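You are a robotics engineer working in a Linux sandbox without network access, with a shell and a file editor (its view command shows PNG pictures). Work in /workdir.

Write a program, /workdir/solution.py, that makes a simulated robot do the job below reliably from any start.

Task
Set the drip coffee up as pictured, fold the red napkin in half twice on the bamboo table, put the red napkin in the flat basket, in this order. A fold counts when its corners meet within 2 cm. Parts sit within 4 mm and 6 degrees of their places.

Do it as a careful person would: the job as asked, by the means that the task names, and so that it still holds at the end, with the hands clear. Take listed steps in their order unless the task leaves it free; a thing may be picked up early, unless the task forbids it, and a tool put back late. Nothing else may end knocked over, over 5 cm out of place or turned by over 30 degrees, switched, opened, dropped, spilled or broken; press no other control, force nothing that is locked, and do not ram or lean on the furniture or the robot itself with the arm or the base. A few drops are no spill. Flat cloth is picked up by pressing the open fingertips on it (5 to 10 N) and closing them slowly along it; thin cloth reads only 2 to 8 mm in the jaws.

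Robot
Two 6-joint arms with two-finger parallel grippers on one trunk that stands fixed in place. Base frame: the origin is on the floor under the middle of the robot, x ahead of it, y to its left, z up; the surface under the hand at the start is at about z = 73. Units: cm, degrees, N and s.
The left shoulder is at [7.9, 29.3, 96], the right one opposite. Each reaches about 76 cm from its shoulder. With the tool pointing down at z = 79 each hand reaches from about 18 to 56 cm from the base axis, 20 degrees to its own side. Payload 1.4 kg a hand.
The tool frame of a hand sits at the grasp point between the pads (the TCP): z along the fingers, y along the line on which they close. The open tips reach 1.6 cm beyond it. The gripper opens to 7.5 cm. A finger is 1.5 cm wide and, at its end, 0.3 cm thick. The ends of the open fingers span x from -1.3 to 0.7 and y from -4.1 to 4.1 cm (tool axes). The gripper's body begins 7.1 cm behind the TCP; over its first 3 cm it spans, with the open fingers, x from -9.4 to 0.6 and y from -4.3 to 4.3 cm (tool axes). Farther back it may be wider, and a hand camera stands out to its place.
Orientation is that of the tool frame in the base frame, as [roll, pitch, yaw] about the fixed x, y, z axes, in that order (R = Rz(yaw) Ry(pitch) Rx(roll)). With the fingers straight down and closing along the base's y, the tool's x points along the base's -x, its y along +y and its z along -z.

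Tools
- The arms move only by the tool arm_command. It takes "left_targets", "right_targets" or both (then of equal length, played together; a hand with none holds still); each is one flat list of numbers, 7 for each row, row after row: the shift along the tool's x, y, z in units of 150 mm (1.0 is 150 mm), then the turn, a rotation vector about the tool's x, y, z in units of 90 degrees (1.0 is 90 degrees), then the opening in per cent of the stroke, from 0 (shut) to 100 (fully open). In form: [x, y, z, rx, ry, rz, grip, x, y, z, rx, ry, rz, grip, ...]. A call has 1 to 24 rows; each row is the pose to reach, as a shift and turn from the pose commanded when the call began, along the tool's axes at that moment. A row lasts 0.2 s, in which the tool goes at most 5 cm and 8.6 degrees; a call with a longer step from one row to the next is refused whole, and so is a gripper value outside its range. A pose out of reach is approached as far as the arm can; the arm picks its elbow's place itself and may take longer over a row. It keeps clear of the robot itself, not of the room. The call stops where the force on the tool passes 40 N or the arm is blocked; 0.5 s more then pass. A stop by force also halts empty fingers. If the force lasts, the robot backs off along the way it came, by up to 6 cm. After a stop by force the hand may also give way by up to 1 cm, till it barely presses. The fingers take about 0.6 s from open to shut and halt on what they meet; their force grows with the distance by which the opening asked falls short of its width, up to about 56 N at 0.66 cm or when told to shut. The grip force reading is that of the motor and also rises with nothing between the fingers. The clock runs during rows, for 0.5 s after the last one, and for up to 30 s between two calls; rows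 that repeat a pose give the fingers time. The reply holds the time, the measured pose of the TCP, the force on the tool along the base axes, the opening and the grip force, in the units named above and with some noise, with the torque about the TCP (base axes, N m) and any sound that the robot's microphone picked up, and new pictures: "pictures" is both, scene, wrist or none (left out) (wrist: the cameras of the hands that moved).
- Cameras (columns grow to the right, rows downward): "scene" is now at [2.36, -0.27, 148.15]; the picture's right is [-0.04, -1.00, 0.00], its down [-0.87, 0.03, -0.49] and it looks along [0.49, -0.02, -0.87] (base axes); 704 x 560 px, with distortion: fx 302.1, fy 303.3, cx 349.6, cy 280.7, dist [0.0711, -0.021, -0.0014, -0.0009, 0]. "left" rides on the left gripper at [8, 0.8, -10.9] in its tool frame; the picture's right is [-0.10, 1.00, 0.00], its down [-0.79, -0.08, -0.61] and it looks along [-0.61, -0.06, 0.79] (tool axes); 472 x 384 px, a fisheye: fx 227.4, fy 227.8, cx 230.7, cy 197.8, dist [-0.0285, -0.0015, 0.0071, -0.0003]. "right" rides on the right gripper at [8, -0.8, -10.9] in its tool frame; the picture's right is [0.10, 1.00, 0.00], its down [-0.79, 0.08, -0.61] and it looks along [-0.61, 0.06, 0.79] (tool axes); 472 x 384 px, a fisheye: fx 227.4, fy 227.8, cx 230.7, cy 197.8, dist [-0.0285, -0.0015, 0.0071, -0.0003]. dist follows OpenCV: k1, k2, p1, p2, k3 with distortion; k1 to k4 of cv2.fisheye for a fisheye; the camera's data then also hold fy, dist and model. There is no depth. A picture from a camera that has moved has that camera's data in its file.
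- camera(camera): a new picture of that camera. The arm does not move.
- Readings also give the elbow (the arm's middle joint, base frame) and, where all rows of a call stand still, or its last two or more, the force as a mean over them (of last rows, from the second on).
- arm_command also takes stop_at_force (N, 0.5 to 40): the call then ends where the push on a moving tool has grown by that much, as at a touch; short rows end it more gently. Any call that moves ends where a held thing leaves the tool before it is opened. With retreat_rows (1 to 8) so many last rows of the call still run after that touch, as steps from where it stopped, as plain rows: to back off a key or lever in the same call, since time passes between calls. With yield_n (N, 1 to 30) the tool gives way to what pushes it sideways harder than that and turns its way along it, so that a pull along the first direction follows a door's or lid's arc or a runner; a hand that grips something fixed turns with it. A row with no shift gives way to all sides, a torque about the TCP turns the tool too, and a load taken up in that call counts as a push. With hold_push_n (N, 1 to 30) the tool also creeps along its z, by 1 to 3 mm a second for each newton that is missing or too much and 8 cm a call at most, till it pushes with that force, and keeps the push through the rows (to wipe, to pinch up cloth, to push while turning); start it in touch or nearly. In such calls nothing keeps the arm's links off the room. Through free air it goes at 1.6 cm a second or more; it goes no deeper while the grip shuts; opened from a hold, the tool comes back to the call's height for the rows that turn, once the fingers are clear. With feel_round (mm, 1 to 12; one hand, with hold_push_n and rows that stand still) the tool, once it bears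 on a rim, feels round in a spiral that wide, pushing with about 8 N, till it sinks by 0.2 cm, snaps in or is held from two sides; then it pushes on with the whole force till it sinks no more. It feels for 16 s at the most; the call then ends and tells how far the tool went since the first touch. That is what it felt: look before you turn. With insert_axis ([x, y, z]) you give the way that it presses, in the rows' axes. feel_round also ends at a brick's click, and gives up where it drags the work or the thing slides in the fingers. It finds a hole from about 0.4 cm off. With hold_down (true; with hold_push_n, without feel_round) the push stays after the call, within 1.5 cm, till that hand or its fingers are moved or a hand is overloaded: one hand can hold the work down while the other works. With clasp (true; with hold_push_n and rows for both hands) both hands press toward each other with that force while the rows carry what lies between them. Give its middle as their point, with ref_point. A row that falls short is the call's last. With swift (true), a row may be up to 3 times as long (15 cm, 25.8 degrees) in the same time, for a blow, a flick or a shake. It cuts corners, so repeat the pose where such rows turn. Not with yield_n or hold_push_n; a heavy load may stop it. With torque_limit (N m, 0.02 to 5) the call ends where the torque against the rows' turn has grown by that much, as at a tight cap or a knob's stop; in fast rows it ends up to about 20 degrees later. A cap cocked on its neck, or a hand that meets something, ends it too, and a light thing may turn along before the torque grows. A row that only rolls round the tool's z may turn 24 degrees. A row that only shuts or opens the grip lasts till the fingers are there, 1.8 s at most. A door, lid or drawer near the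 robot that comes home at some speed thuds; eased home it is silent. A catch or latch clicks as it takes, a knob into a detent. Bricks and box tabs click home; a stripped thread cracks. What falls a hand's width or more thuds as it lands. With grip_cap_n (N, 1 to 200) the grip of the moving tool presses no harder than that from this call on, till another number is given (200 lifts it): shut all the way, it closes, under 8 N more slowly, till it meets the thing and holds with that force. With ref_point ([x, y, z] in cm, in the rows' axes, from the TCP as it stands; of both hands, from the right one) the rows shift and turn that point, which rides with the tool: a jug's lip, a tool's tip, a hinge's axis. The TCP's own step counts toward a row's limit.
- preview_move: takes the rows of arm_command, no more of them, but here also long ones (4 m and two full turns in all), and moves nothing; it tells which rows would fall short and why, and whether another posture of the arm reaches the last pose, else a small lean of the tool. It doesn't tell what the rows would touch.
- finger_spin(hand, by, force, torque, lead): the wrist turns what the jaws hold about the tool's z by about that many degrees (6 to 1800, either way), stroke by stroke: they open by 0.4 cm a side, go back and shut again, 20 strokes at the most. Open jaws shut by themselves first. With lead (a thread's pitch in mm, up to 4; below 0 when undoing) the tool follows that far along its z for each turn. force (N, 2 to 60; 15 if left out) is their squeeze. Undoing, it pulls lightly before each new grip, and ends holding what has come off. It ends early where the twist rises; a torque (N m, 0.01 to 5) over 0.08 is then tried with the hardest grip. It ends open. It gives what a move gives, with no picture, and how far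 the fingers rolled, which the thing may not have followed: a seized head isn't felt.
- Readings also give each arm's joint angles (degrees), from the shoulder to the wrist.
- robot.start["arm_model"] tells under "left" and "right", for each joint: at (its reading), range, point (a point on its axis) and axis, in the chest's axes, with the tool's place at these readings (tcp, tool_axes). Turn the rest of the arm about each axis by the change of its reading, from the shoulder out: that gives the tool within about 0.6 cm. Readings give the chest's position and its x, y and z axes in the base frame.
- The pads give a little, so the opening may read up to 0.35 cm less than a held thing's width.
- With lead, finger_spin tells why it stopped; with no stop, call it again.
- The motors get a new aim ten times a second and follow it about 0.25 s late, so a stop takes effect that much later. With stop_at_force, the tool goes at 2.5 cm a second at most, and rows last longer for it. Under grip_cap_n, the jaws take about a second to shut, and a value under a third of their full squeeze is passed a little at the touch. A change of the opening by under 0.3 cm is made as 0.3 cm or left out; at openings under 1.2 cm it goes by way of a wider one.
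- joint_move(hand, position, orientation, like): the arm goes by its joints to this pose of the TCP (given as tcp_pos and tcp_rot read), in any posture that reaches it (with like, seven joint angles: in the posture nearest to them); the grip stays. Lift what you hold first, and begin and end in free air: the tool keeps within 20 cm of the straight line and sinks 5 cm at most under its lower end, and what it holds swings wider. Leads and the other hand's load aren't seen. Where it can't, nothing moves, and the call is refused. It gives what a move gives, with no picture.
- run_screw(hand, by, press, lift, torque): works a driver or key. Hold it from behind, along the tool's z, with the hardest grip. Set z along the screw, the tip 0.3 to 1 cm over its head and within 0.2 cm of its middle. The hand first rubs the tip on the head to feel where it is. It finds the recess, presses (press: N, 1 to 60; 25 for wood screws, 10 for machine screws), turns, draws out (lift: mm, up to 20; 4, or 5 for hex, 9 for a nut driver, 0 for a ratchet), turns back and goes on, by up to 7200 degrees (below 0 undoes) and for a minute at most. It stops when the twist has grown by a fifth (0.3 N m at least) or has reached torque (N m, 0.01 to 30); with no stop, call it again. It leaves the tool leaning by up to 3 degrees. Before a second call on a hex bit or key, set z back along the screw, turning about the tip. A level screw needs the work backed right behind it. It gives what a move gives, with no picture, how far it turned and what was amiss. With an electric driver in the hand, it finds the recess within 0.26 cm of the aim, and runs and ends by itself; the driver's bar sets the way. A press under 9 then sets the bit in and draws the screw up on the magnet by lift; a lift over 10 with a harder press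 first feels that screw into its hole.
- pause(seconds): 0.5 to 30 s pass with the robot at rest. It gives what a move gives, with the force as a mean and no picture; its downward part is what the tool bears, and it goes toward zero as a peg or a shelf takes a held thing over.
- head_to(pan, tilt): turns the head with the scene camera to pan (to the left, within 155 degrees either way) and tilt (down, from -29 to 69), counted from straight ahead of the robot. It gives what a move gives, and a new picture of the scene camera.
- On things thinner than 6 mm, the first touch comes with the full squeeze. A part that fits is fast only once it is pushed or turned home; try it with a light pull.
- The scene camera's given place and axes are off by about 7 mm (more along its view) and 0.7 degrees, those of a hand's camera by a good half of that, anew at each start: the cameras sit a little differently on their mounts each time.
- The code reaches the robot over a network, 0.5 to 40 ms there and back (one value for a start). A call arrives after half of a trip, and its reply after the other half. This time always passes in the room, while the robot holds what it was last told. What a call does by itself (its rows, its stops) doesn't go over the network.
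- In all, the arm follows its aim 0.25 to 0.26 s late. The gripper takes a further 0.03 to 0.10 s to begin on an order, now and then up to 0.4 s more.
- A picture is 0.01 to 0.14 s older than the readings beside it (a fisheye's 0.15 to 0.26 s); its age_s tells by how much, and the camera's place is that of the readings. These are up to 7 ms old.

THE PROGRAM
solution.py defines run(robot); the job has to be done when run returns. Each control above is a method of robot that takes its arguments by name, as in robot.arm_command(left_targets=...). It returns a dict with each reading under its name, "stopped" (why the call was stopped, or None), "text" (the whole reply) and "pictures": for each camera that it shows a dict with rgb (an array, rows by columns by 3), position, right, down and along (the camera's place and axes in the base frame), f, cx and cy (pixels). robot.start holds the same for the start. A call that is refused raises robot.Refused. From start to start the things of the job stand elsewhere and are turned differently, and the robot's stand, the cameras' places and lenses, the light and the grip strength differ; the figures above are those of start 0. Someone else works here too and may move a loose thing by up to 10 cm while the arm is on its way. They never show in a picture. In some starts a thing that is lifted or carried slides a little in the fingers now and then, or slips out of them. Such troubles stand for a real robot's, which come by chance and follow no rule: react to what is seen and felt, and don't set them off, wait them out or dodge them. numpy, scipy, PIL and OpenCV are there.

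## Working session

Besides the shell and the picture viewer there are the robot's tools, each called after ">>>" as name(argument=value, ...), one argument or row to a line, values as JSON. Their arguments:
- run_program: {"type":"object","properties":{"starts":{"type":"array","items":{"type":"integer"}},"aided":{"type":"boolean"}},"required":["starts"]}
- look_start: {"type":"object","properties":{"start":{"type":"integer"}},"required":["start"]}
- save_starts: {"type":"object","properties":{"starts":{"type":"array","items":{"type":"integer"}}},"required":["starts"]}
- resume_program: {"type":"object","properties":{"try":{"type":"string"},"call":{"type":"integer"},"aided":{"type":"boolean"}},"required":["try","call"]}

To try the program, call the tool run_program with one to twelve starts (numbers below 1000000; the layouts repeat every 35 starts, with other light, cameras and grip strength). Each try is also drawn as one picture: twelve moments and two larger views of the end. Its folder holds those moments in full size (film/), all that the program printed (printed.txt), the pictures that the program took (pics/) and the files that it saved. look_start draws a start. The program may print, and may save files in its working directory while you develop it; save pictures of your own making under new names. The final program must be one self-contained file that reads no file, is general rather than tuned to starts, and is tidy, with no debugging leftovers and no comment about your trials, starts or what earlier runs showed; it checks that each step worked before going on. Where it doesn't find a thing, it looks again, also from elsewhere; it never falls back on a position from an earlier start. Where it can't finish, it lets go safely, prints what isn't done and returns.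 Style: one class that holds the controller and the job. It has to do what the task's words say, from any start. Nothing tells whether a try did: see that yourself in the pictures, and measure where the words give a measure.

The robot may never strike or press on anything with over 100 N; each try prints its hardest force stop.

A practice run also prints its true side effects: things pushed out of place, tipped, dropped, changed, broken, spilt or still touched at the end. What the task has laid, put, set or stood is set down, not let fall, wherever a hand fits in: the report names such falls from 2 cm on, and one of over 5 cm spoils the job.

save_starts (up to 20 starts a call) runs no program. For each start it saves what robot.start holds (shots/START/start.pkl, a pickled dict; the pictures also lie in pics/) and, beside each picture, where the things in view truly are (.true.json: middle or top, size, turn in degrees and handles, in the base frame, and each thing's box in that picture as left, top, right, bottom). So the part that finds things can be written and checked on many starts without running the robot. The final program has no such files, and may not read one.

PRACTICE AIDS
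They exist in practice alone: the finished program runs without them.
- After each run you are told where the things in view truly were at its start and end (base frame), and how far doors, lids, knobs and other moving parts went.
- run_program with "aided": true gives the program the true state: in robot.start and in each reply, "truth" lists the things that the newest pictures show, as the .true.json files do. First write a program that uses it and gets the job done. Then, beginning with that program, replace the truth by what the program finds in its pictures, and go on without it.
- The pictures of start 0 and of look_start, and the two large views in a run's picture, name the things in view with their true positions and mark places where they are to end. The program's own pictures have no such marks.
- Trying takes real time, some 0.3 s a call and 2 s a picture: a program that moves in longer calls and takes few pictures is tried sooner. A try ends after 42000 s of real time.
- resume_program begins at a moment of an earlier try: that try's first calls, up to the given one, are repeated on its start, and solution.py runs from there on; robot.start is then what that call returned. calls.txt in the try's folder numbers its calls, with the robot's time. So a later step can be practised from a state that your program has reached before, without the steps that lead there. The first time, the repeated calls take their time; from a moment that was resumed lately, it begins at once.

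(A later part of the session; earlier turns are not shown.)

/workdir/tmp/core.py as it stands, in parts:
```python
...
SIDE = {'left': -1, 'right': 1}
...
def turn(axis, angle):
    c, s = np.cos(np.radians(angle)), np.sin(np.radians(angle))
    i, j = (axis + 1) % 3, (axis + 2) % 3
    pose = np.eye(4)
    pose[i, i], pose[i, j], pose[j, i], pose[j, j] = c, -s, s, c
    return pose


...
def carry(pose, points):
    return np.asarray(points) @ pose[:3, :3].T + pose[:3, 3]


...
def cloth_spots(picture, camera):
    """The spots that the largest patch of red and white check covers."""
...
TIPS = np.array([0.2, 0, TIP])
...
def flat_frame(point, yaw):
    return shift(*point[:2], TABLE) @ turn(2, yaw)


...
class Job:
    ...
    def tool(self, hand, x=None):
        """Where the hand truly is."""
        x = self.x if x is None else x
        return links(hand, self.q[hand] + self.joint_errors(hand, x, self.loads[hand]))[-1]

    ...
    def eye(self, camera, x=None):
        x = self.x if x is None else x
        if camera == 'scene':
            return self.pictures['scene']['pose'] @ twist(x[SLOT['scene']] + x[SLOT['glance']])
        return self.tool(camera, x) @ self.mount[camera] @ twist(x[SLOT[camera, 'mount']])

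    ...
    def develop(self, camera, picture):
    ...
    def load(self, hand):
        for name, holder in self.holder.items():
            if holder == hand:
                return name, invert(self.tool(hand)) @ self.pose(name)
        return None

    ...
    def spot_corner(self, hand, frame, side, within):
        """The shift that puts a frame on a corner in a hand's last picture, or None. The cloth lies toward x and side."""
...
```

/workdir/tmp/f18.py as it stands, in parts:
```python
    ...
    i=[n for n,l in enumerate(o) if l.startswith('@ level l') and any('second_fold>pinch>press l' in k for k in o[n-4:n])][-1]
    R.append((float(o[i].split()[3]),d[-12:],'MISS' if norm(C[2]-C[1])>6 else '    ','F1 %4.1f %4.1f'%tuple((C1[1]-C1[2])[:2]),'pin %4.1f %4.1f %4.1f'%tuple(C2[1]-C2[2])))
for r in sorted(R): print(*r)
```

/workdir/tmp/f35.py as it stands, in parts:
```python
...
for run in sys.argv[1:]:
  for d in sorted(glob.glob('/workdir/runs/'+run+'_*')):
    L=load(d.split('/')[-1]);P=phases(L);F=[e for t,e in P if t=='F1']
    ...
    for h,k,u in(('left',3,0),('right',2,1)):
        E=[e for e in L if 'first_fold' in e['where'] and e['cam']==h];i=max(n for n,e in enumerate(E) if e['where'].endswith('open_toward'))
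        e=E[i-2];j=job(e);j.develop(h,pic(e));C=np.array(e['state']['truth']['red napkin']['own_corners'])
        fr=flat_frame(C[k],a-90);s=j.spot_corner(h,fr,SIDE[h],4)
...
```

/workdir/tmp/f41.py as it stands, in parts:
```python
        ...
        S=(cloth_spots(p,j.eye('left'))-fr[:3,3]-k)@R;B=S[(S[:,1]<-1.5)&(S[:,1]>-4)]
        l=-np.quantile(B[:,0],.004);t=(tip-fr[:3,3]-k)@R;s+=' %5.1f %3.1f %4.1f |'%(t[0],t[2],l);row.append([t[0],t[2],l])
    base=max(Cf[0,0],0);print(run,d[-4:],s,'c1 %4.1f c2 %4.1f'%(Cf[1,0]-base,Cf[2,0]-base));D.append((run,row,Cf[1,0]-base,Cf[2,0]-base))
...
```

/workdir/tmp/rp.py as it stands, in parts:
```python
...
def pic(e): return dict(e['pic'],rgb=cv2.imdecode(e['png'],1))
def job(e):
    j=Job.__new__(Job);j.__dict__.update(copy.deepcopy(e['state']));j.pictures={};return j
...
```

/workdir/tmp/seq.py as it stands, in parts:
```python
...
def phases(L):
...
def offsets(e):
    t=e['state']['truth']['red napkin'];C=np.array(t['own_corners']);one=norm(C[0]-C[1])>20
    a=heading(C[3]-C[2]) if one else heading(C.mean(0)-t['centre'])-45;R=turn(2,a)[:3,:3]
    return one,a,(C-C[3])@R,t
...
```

View /workdir/tmp/a.png

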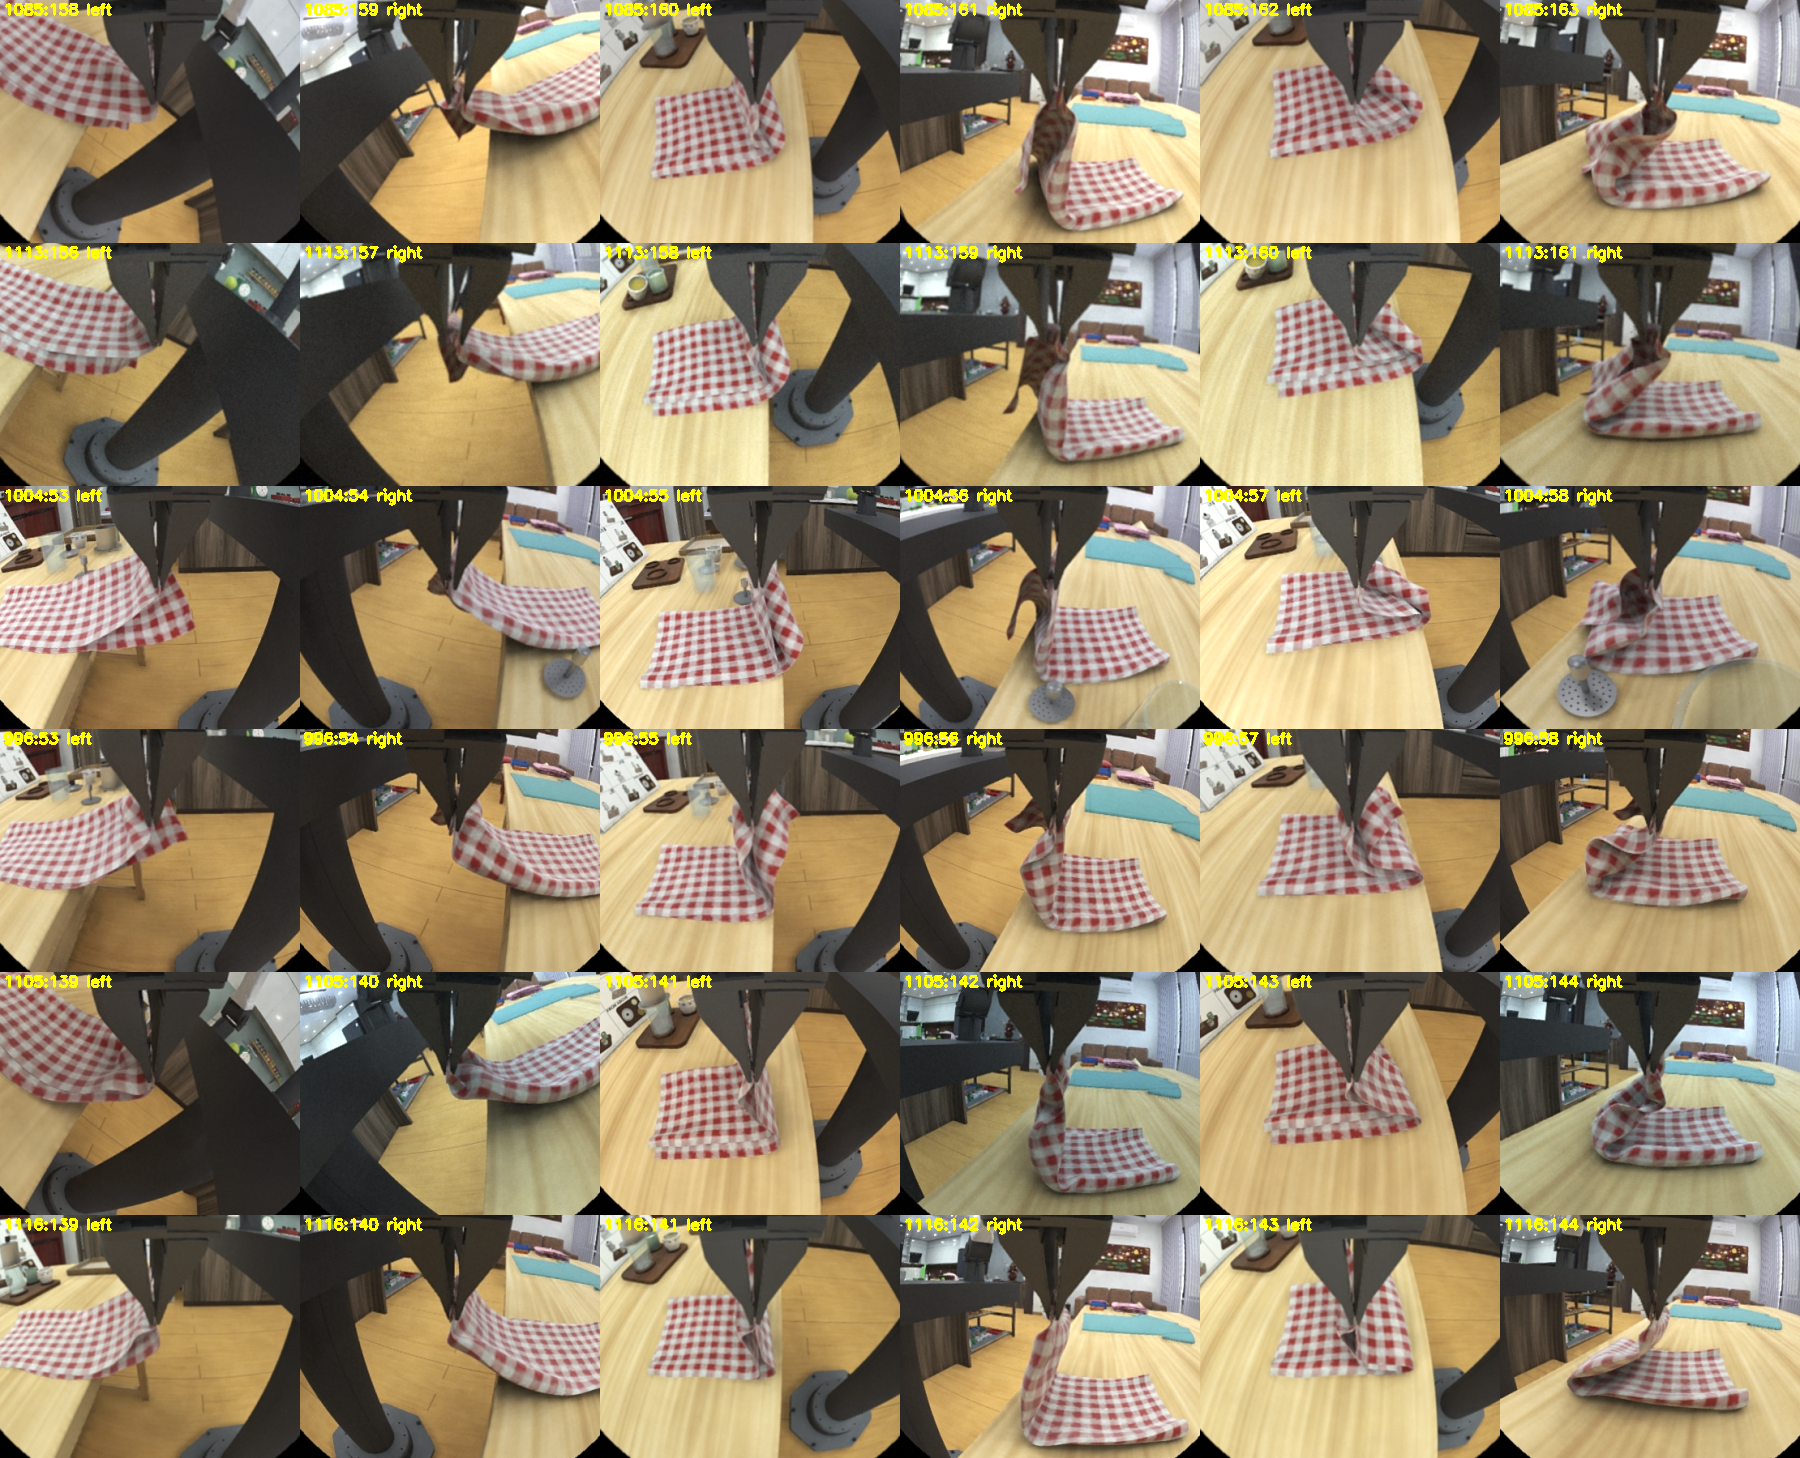

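```bash
cd /workdir/tmp && cat f35.py; cat > f43.py <<'E'
# f43.py RUN...: fold-1 strip width seen by each wrist at each waypoint vs the outcome
from seq import *
for hand in SIDE:
 print(hand)
 for run in sys.argv[1:]:
  for d in sorted(glob.glob('/workdir/runs/'+run+'_*')):
    L=load(d.split('/')[-1]);P=phases(L);F1=[e for t,e in P if t=='F1'];F=[e for t,e in P if t in('F2','pre') and not offsets(e)[0]]
    if not F1: continue
    E=[e for e in L if 'first_fold' in e['where'] and e['cam']==hand];i=max(n for n,e in enumerate(E) if e['where'].endswith('open_toward'))
    one,a,C1,_=offsets(F1[0]);R=turn(2,a)[:3,:3];s='';c=3 if hand=='left' else 2;sg=-1 if hand=='left' else 1
    for e in E[i-4:i+2]:
        j=job(e);p=j.develop(hand,pic(e));C=np.array(e['state']['truth']['red napkin']['own_corners']);tip=carry(j.tool(hand),TIPS)
        fr=flat_frame(C[c],a-90);k=j.spot_corner(hand,fr,SIDE[hand],4)
        if k is None: s+='      None      |';continue
        S=(cloth_spots(p,j.eye(hand))-fr[:3,3]-k)@R;B=S[(S[:,0]*sg>1.5)&(S[:,0]*sg<4)]
        l=-np.quantile(B[:,1],.004);t=(tip-fr[:3,3]-k)@R;s+=' %5.1f %3.1f %4.1f |'%(t[1],t[2],l)
    if hand=='left': r='F1 %4.1f z %3.1f'%(C1[0,1],C1[0,2])+(' F2 %4.1f'%offsets(F[-1])[2][0,1] if F else '')
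    else: r='F1 %4.1f'%(C1[1,1]-C1[2,1])+(' F2 %4.1f'%np.subtract(*offsets(F[-1])[2][1:3,1]) if F else '')
    print(run,d[-4:],s,r)
E
python f43.py 048 049
```

```text
# f35.py RUN: fold-1 landing
from seq import *
for run in sys.argv[1:]:
  for d in sorted(glob.glob('/workdir/runs/'+run+'_*')):
    L=load(d.split('/')[-1]);P=phases(L);F=[e for t,e in P if t=='F1']
    if not F: continue
    _,a,Cf,t=offsets(F[0]);R=turn(2,a)[:3,:3];f=lambda v:'%4.1f,%4.1f'%tuple(v[:2]);out=d[-4:]
    for h,k,u in(('left',3,0),('right',2,1)):
        E=[e for e in L if 'first_fold' in e['where'] and e['cam']==h];i=max(n for n,e in enumerate(E) if e['where'].endswith('open_toward'))
        e=E[i-2];j=job(e);j.develop(h,pic(e));C=np.array(e['state']['truth']['red napkin']['own_corners'])
        fr=flat_frame(C[k],a-90);s=j.spot_corner(h,fr,SIDE[h],4)
        e2=E[i];tip=carry(job(e2).tool(h),TIPS);C2=np.array(e2['state']['truth']['red napkin']['own_corners']);C1=np.array(E[i-1]['state']['truth']['red napkin']['own_corners'])
        out+=' | %s seen-true %s tip-seen %s z%.1f held %s,%.1f res %s'%(h[0],f(s@R) if s is not None else '   None  ',f((tip-C[k]-s)@R) if s is not None else '   None  ',tip[2]-73,f((C1[u]-C1[k])@R),C1[u,2]-73,f(Cf[u]-Cf[k]))
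    print(out,'L%.1f'%norm(C[2]-C[3]))
left
048 1051  -17.0 10.6 29.3 | -12.1 6.7 18.7 |  -7.1 3.4 16.7 |  -3.8 1.9 16.0 |      None      |  -2.3 7.6 15.5 | F1 -1.7 z 0.1 F2 -1.3
048 1053       None      | -11.6 6.6 17.7 |  -7.2 3.4 16.6 |  -3.8 2.1 15.6 |      None      |  -2.1 7.4 15.1 | F1 -1.2 z 0.1 F2 -0.1
048 1058  -16.1 10.8 21.2 | -12.0 6.9 17.4 |  -6.9 3.0 16.2 |  -3.7 1.7 15.2 |      None      |  -2.5 7.8 14.9 | F1 -1.4 z 0.1
048 1060  -16.0 10.4 24.7 | -12.0 6.6 17.5 |  -7.1 3.3 16.1 |  -4.0 1.5 15.4 |      None      |  -2.6 7.7 15.1 | F1 -0.6 z 0.2 F2  0.3
048 1061  -14.9 10.2 29.2 | -11.3 6.6 17.7 |  -6.7 3.5 16.4 |  -3.8 1.7 15.7 |  -2.5 1.9 15.6 |      None      | F1 -0.7 z 0.0 F2 -3.3
048 1063  -17.5 10.7 25.1 | -11.8 6.7 19.0 |  -6.7 3.0 17.2 |  -3.7 2.1 16.2 |      None      |  -2.3 7.6 15.5 | F1 -1.2 z 0.1 F2 -0.1
048 1070  -15.1 10.6 31.2 | -12.2 6.7 18.1 |  -7.2 2.9 16.2 |  -4.6 1.8 18.5 |      None      |  -2.9 7.4 16.9 | F1 -1.3 z 0.1 F2 -0.7
048 1076  -16.2 10.3 30.2 | -11.8 6.5 18.8 |  -7.0 3.4 16.5 |  -3.9 1.9 15.3 |      None      |  -2.6 7.5 15.4 | F1 -2.2 z 0.1 F2 -0.5
048 1078  -17.0 10.8 24.5 | -12.0 6.9 18.4 |  -6.8 2.9 16.5 |  -3.8 2.3 15.5 |      None      |  -2.4 7.1 15.0 | F1 -0.8 z 0.1 F2  0.1
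048 1083  -15.5 10.7 25.0 | -12.1 6.7 18.7 |  -6.9 3.3 16.4 |  -4.0 2.3 15.4 |      None      |  -2.4 7.2 15.1 | F1 -1.8 z 0.2 F2 -0.3
048 t846  -17.4 10.6 29.3 | -11.6 6.5 19.2 |  -6.3 3.4 18.3 |  -3.7 1.7 17.8 |      None      |  -1.5 7.2 15.8 | F1 -1.5 z 0.9 F2 -0.4
048 t864       None      | -12.5 6.5 29.2 |  -6.9 3.4 16.9 |  -3.9 2.0 17.5 |      None      |  -1.8 7.4 14.6 | F1  0.3 z 0.3 F2  1.4
049 1085  -16.4 10.7 21.4 | -12.0 6.9 18.5 |  -6.8 2.8 16.7 |  -3.5 1.8 15.5 |      None      |  -2.4 7.6 15.1 | F1 -1.5 z 0.1 F2  0.4
049 1087  -16.5 10.5 29.9 | -11.7 6.5 17.0 |  -6.9 3.3 15.1 |  -3.6 1.7 15.5 |      None      |  -2.1 7.2 14.9 | F1 -0.9 z 0.0 F2  1.1
049 1090       None      | -11.1 6.9 16.2 |  -7.1 3.1 18.0 |  -4.0 2.2 17.9 |  -3.2 1.5 17.1 |  -2.2 7.5 15.4 | F1 -0.8 z 0.2 F2  0.2
049 1092  -16.8 10.8 25.4 | -12.0 6.7 18.3 |  -7.0 3.4 16.4 |  -3.8 1.7 15.8 |      None      |  -2.3 7.9 15.1 | F1 -1.3 z 0.1 F2 -0.2
049 1094       None      | -11.6 6.4 42.1 |  -7.8 3.2 19.7 |  -4.1 1.7 16.2 |  -2.4 1.5 14.7 |  -2.2 7.6 14.6 | F1 -0.4 z 0.3 F2  1.4
049 1097       None      | -10.9 6.8 17.4 |  -6.9 3.5 16.6 |  -4.0 2.2 15.7 |      None      |  -2.4 7.5 15.0 | F1 -1.8 z 0.2 F2 -0.3
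049 1101       None      | -11.4 6.7 17.8 |  -7.0 3.4 17.2 |  -3.8 2.1 16.8 |  -3.2 1.4 17.1 |  -1.5 7.6 14.9 | F1 -0.7 z 0.7 F2  0.6
049 1105  -15.4 10.7 21.2 | -12.2 6.8 18.1 |  -6.8 2.9 16.3 |  -3.9 1.6 15.8 |  -3.0 1.9 15.7 |  -2.5 7.6 15.0 | F1 -1.3 z 0.1 F2 -0.6
049 1108       None      | -11.8 6.3 18.4 |  -7.0 3.4 16.9 |  -4.0 2.2 16.1 |      None      |  -2.1 7.4 15.6 | F1 -1.3 z 0.1 F2 -0.3
049 1113  -14.8 10.9 24.4 | -11.9 6.9 18.5 |  -6.8 3.2 17.2 |  -3.8 1.6 16.4 |      None      |  -2.3 7.6 15.8 | F1 -2.0 z 0.3 F2 -1.1
049 1116       None      | -13.1 6.4 22.3 |  -7.0 3.5 18.4 |  -3.9 1.7 17.4 |      None      |  -0.4 8.1 15.1 | F1 -0.4 z 0.8 F2  2.2
049 1118  -16.7 10.8 30.1 | -11.8 6.9 17.7 |  -6.7 3.4 16.1 |  -3.8 2.3 14.9 |      None      |  -2.4 7.5 15.0 | F1 -0.9 z 0.2 F2  0.1
right
048 1051  -18.6 11.1 17.0 | -11.4 6.6 18.4 |  -6.1 3.4 17.3 |  -2.9 2.2 16.0 |  -2.0 2.2 15.7 |  -2.1 7.5 15.4 | F1 -0.8 F2 -1.3
048 1053  -17.3 11.1 17.0 | -11.5 6.6 17.4 |  -6.2 3.3 17.0 |  -3.0 2.3 15.4 |  -2.2 2.2 15.4 |  -2.5 7.5 15.3 | F1 -1.1 F2 -0.9
048 1058  -15.6 11.0 16.7 | -11.4 6.7 17.9 |  -6.1 3.4 16.7 |  -2.8 2.2 15.4 |  -2.0 2.2 15.4 |  -2.2 7.4 15.2 | F1 -0.6
048 1060  -16.4 10.8 17.2 | -11.2 6.7 17.8 |  -6.1 3.4 16.4 |  -3.1 2.3 15.3 |  -2.1 2.3 15.4 |  -2.7 7.4 15.2 | F1 -0.6 F2 -0.2
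048 1061  -17.1 10.9 17.4 | -11.1 6.8 18.1 |  -5.9 3.5 16.2 |  -2.9 2.3 14.9 |  -2.0 1.9 15.0 |  -2.3 7.1 14.5 | F1  0.6 F2 -0.1
048 1063  -17.5 10.8 17.0 | -11.4 6.7 18.1 |  -6.3 3.6 16.5 |  -3.0 2.0 15.7 |  -1.9 2.6 15.8 |  -2.4 7.8 15.1 | F1 -0.2 F2 -1.0
048 1070  -17.9 11.1 17.9 | -11.0 6.6 18.1 |  -6.2 3.4 16.9 |  -3.2 2.3 15.1 |  -2.0 2.7 16.3 |  -2.5 7.9 15.8 | F1 -3.1 F2 -3.0
048 1076  -17.6 11.0 17.3 | -11.6 6.6 18.3 |  -6.1 3.4 17.0 |  -2.9 2.3 15.8 |  -1.9 2.3 15.7 |  -1.9 7.4 15.4 | F1 -0.6 F2 -0.5
048 1078  -17.7 10.4 17.5 | -11.3 6.9 18.0 |  -6.2 3.5 16.2 |  -3.2 2.4 15.1 |  -2.3 2.2 15.4 |  -3.0 7.6 15.2 | F1 -0.7 F2 -0.6
048 1083  -17.0 10.8 17.2 | -11.1 6.6 18.0 |  -6.0 3.3 16.6 |  -3.0 2.2 15.4 |  -2.1 2.2 15.4 |  -2.5 7.6 15.2 | F1 -0.6 F2 -0.6
048 t846  -17.9 10.7 17.5 | -11.4 6.7 18.0 |  -6.0 3.4 15.8 |  -3.0 2.2 15.2 |  -2.1 2.1 15.3 |  -2.2 7.5 14.9 | F1  0.4 F2  0.3
048 t864  -14.6 11.2 14.4 | -11.2 7.0 16.3 |  -6.0 3.6 14.8 |  -3.2 2.4 13.9 |  -2.4 2.2 15.5 |  -2.6 7.6 15.0 | F1 -1.1 F2 -1.2
049 1085  -16.7 10.9 17.2 | -10.9 6.7 18.1 |  -5.7 3.3 16.6 |  -2.7 2.0 15.1 |  -1.8 2.1 15.4 |  -2.5 7.5 14.9 | F1 -0.3 F2  6.9
049 1087  -15.1 10.7 16.9 | -11.0 6.6 17.4 |  -5.7 3.6 15.4 |  -2.7 2.4 14.2 |  -1.9 2.0 15.2 |  -2.1 7.2 14.5 | F1  0.4 F2  1.1
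049 1090  -16.5 10.7 17.0 | -10.9 6.8 16.8 |  -5.8 3.5 15.7 |  -2.6 2.3 15.4 |  -2.0 1.9 15.5 |  -2.4 7.4 15.3 | F1 -1.2 F2 -1.1
049 1092  -17.6 10.6 18.1 | -11.0 6.5 18.1 |  -5.6 3.4 16.4 |  -2.5 2.1 15.1 |  -1.6 2.2 15.7 |  -1.8 7.5 15.4 | F1 -0.3 F2 -0.2
049 1094  -15.3 11.1 16.6 | -10.9 6.7 17.7 |  -5.7 3.6 16.2 |  -2.7 2.2 15.4 |  -1.8 2.1 15.9 |  -2.0 7.8 15.4 | F1 -1.1 F2 -2.1
049 1097  -17.8 11.2 16.9 | -10.7 6.7 16.5 |  -5.7 3.3 17.2 |  -2.6 2.3 15.8 |  -1.9 1.9 16.0 |  -2.3 7.2 15.5 | F1 -0.4 F2 -1.1
049 1101  -16.6 10.8 17.0 | -10.9 6.8 15.5 |  -5.4 3.4 15.6 |  -2.4 2.2 15.7 |  -1.6 2.2 15.9 |  -1.9 7.6 14.8 | F1  0.4 F2  0.6
049 1105  -16.7 11.1 16.7 | -10.9 6.7 17.9 |  -5.5 3.4 16.1 |  -2.6 2.3 14.9 |  -1.6 2.3 15.3 |  -2.2 7.4 15.1 | F1 -0.3 F2  0.4
049 1108  -17.3 11.3 17.6 | -10.6 7.0 15.7 |  -5.7 3.4 16.3 |  -2.2 2.2 16.4 |  -1.6 1.9 16.6 |  -1.6 7.1 15.4 | F1  0.6 F2  1.1
049 1113  -16.4 10.5 17.1 | -10.9 6.6 17.2 |  -5.6 3.5 15.6 |  -2.5 2.2 14.2 |  -1.4 2.3 15.3 |  -2.1 7.7 14.9 | F1  0.1 F2  7.3
049 1116  -15.0 11.2 16.7 | -10.9 6.6 17.8 |  -5.7 3.7 15.5 |  -2.8 2.3 15.3 |  -1.7 2.2 15.2 |  -1.9 7.7 14.4 | F1  0.9 F2 -0.9
049 1118  -16.6 10.9 16.9 | -10.8 6.4 17.0 |  -5.6 3.4 16.4 |  -2.6 2.3 15.0 |  -1.7 2.2 15.5 |  -2.0 7.6 15.0 | F1 -0.0 F2  0.7
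```

```bash
cd /workdir; ls; ls src; wc -l src/*.py; cat build.sh; cat tmp/x2.py; cat tmp/vars.py
```

```text
build.sh
pics
runs
shots
solution.py
src
start0
tmp
10_geom.py
20_shapes.py
30_vision.py
35_search.py
40_plan.py
45_cloth.py
50_class.py
60_coffee.py
70_napkin.py
80_run.py
  159 src/10_geom.py
   80 src/20_shapes.py
  233 src/30_vision.py
   88 src/35_search.py
  213 src/40_plan.py
   76 src/45_cloth.py
  355 src/50_class.py
  170 src/60_coffee.py
  420 src/70_napkin.py
   60 src/80_run.py
 1854 total
#!/bin/bash
cd /workdir; cat src/[0-9]*.py > tmp/core.py
cp tmp/core.py solution.py; for f in "$@"; do cat tmp/$f.py >> solution.py; done
python3 -c "import ast;ast.parse(open('/workdir/solution.py').read())"

import os
K=os.getcwd().split('start')[-1]
V=dict(aside=17,levels=8,slack=.25,force=8,force2=6,share=(.2,0,.1),follow=.45,margin=4.2,room1=3,near1=27,gap1=5,wide4=2.0,again=.7,deep1=3.5,up1=24,way1=((8,6.5),(3,3.2)),hold1=(3.7,2.5),inset1=(1.4,1.2),bias1=(-.25,.85),low1=2,thick=(0,.2,.45),wedge=.5,up4=6,open1=3,fore1=.9,drift=.7,wide2=13.5,up2=(8,20),up3=4,wait2=1.3,lean2=44,out2=.2,deep2=3.5,inset2=(1.0,1.2),far=47,land=2.9,low4=1.1,fore4=1.2,rise4=.3,open4=3.5,low2=1.6,way2=((-7,7),(-2.8,6),(-1.3,3.4)),open2=3,fore2=1.5,behind=6.9,past=.5,gap4=1.3,lift4=.2,follow4=.55,inset4=1.6,lean4=4,deep3=3.5,fore3=1,low3=2,open3=3.5,lean5=3,gap5=7,stages=2,force5=6,speed5=1.3,lane=10.5,yaw5=95,gate=19,high4=3.5,high5=6,speed3=1.2,end3=4.3,tries=4,coffee=1,cap=700,stow=1)
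V.update(VARS.get(int(K.split('_')[0]),{}))
def tc(s): return np.array(s.truth['red napkin']['own_corners'])
_obs=Dbg.observe
def obs(s,c,p):
    r=_obs(s,c,p)
    if 'red napkin' in s.truth and 'tea' in s.placed:
        C=tc(s);s.P('    NAP',s.nobs-1,c[0],*(C-[0,0,73]),s.truth['red napkin'].get('lies_open'))
    return r
Dbg.observe=obs
def spot(s,hand,frame,side,within):
    f=Job.spot_corner(s,hand,frame,side,within);s.P('    hem',hand[0],within,'from',frame[:2,3],'by',f);return f
Dbg.spot_corner=spot
def pressed(s,frames,held,deep,force):
    Job.pressed(s,frames,held,deep,force)
    for h,f in frames.items():
        t=invert(f)@s.tool(h);s.P('@ pressed',h[0],'obs',s.nobs-1,'miss',held[h]-deep[h],'z %.2f'%carry(t,TIPS)[2],'roll %.1f'%(np.degrees(t[2,1])*np.sign(t[0,1])),s.tilts.get(h))
Dbg.pressed=pressed
Dbg.levelled=lambda s,w,r:s.P('@ level',*['%s %.2f F%.0f>%.1f'%(h[0],s.lever(h,w[h])/s.gap[h]*2,s.reading[h+'_force'][2],r[h]) for h in r])
_att=Job.attempt
def att(s,step,*a):
    if step.__name__=='begin': s.P(VARS.get(int(K.split('_')[0])))
    if not V['coffee'] and step.__name__ in('place','make_room'):
        if a: s.placed.append(a[0]);s.put(a[0],seat(a[0],s.poses()),[0]*6)
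        return True
    if step.__name__=='stow' and not V['stow']: raise KeyboardInterrupt('end')
    if step.__name__=='fold' and not V['coffee']:
        for k in range(3):
            try: step();return True
            except RuntimeError as e:
                s.P('>>',e)
                if 'layers' not in str(e): break
        raise KeyboardInterrupt('end')
    if step.__name__=='stow' and V.get('once',1):
        try: step();return True
        except RuntimeError as e: s.P('>>',e);s.release();s.survey();return False
    if step.__name__=='place' and getattr(s,'skip',0):
        s.placed.append(a[0]);s.missed.discard(a[0]);return True
    r=_att(s,step,*a)
    if not r: s.skip=1
    if not r: s.P('FAILED',step.__name__,*a)
    if a==('tea',): s.P('COFFEE DONE at call',s.n);pickle.dump(s.state(),open('coffee.pkl','wb'))
    if not r and step.__name__ in('place','make_room'):
        with contextlib.suppress(RuntimeError): s.release()
        if a: s.placed.append(a[0]);s.missed.discard(a[0])
        return True
    return r
Dbg.attempt=att
_note=Dbg.note
def note(s,r):
    _note(s,r)
    if r['clock']>(V['cap'] if V['coffee'] else 340): raise KeyboardInterrupt('cap')
Dbg.note=note
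if not V['coffee']:
    def see(s,c,name): return None if name in s.placed else _see(s,c,name)
    _see=Dbg.see;Dbg.see=see

S=[1085+k for k in (0,2,5,7,9,12,16,20,23,28,31,33)]
VARS={s:dict(deep3=(1.4,2.0,2.6)[i%3],end3=(5.7,5.3,4.9)[i%3]) for i,s in enumerate(S)}
```

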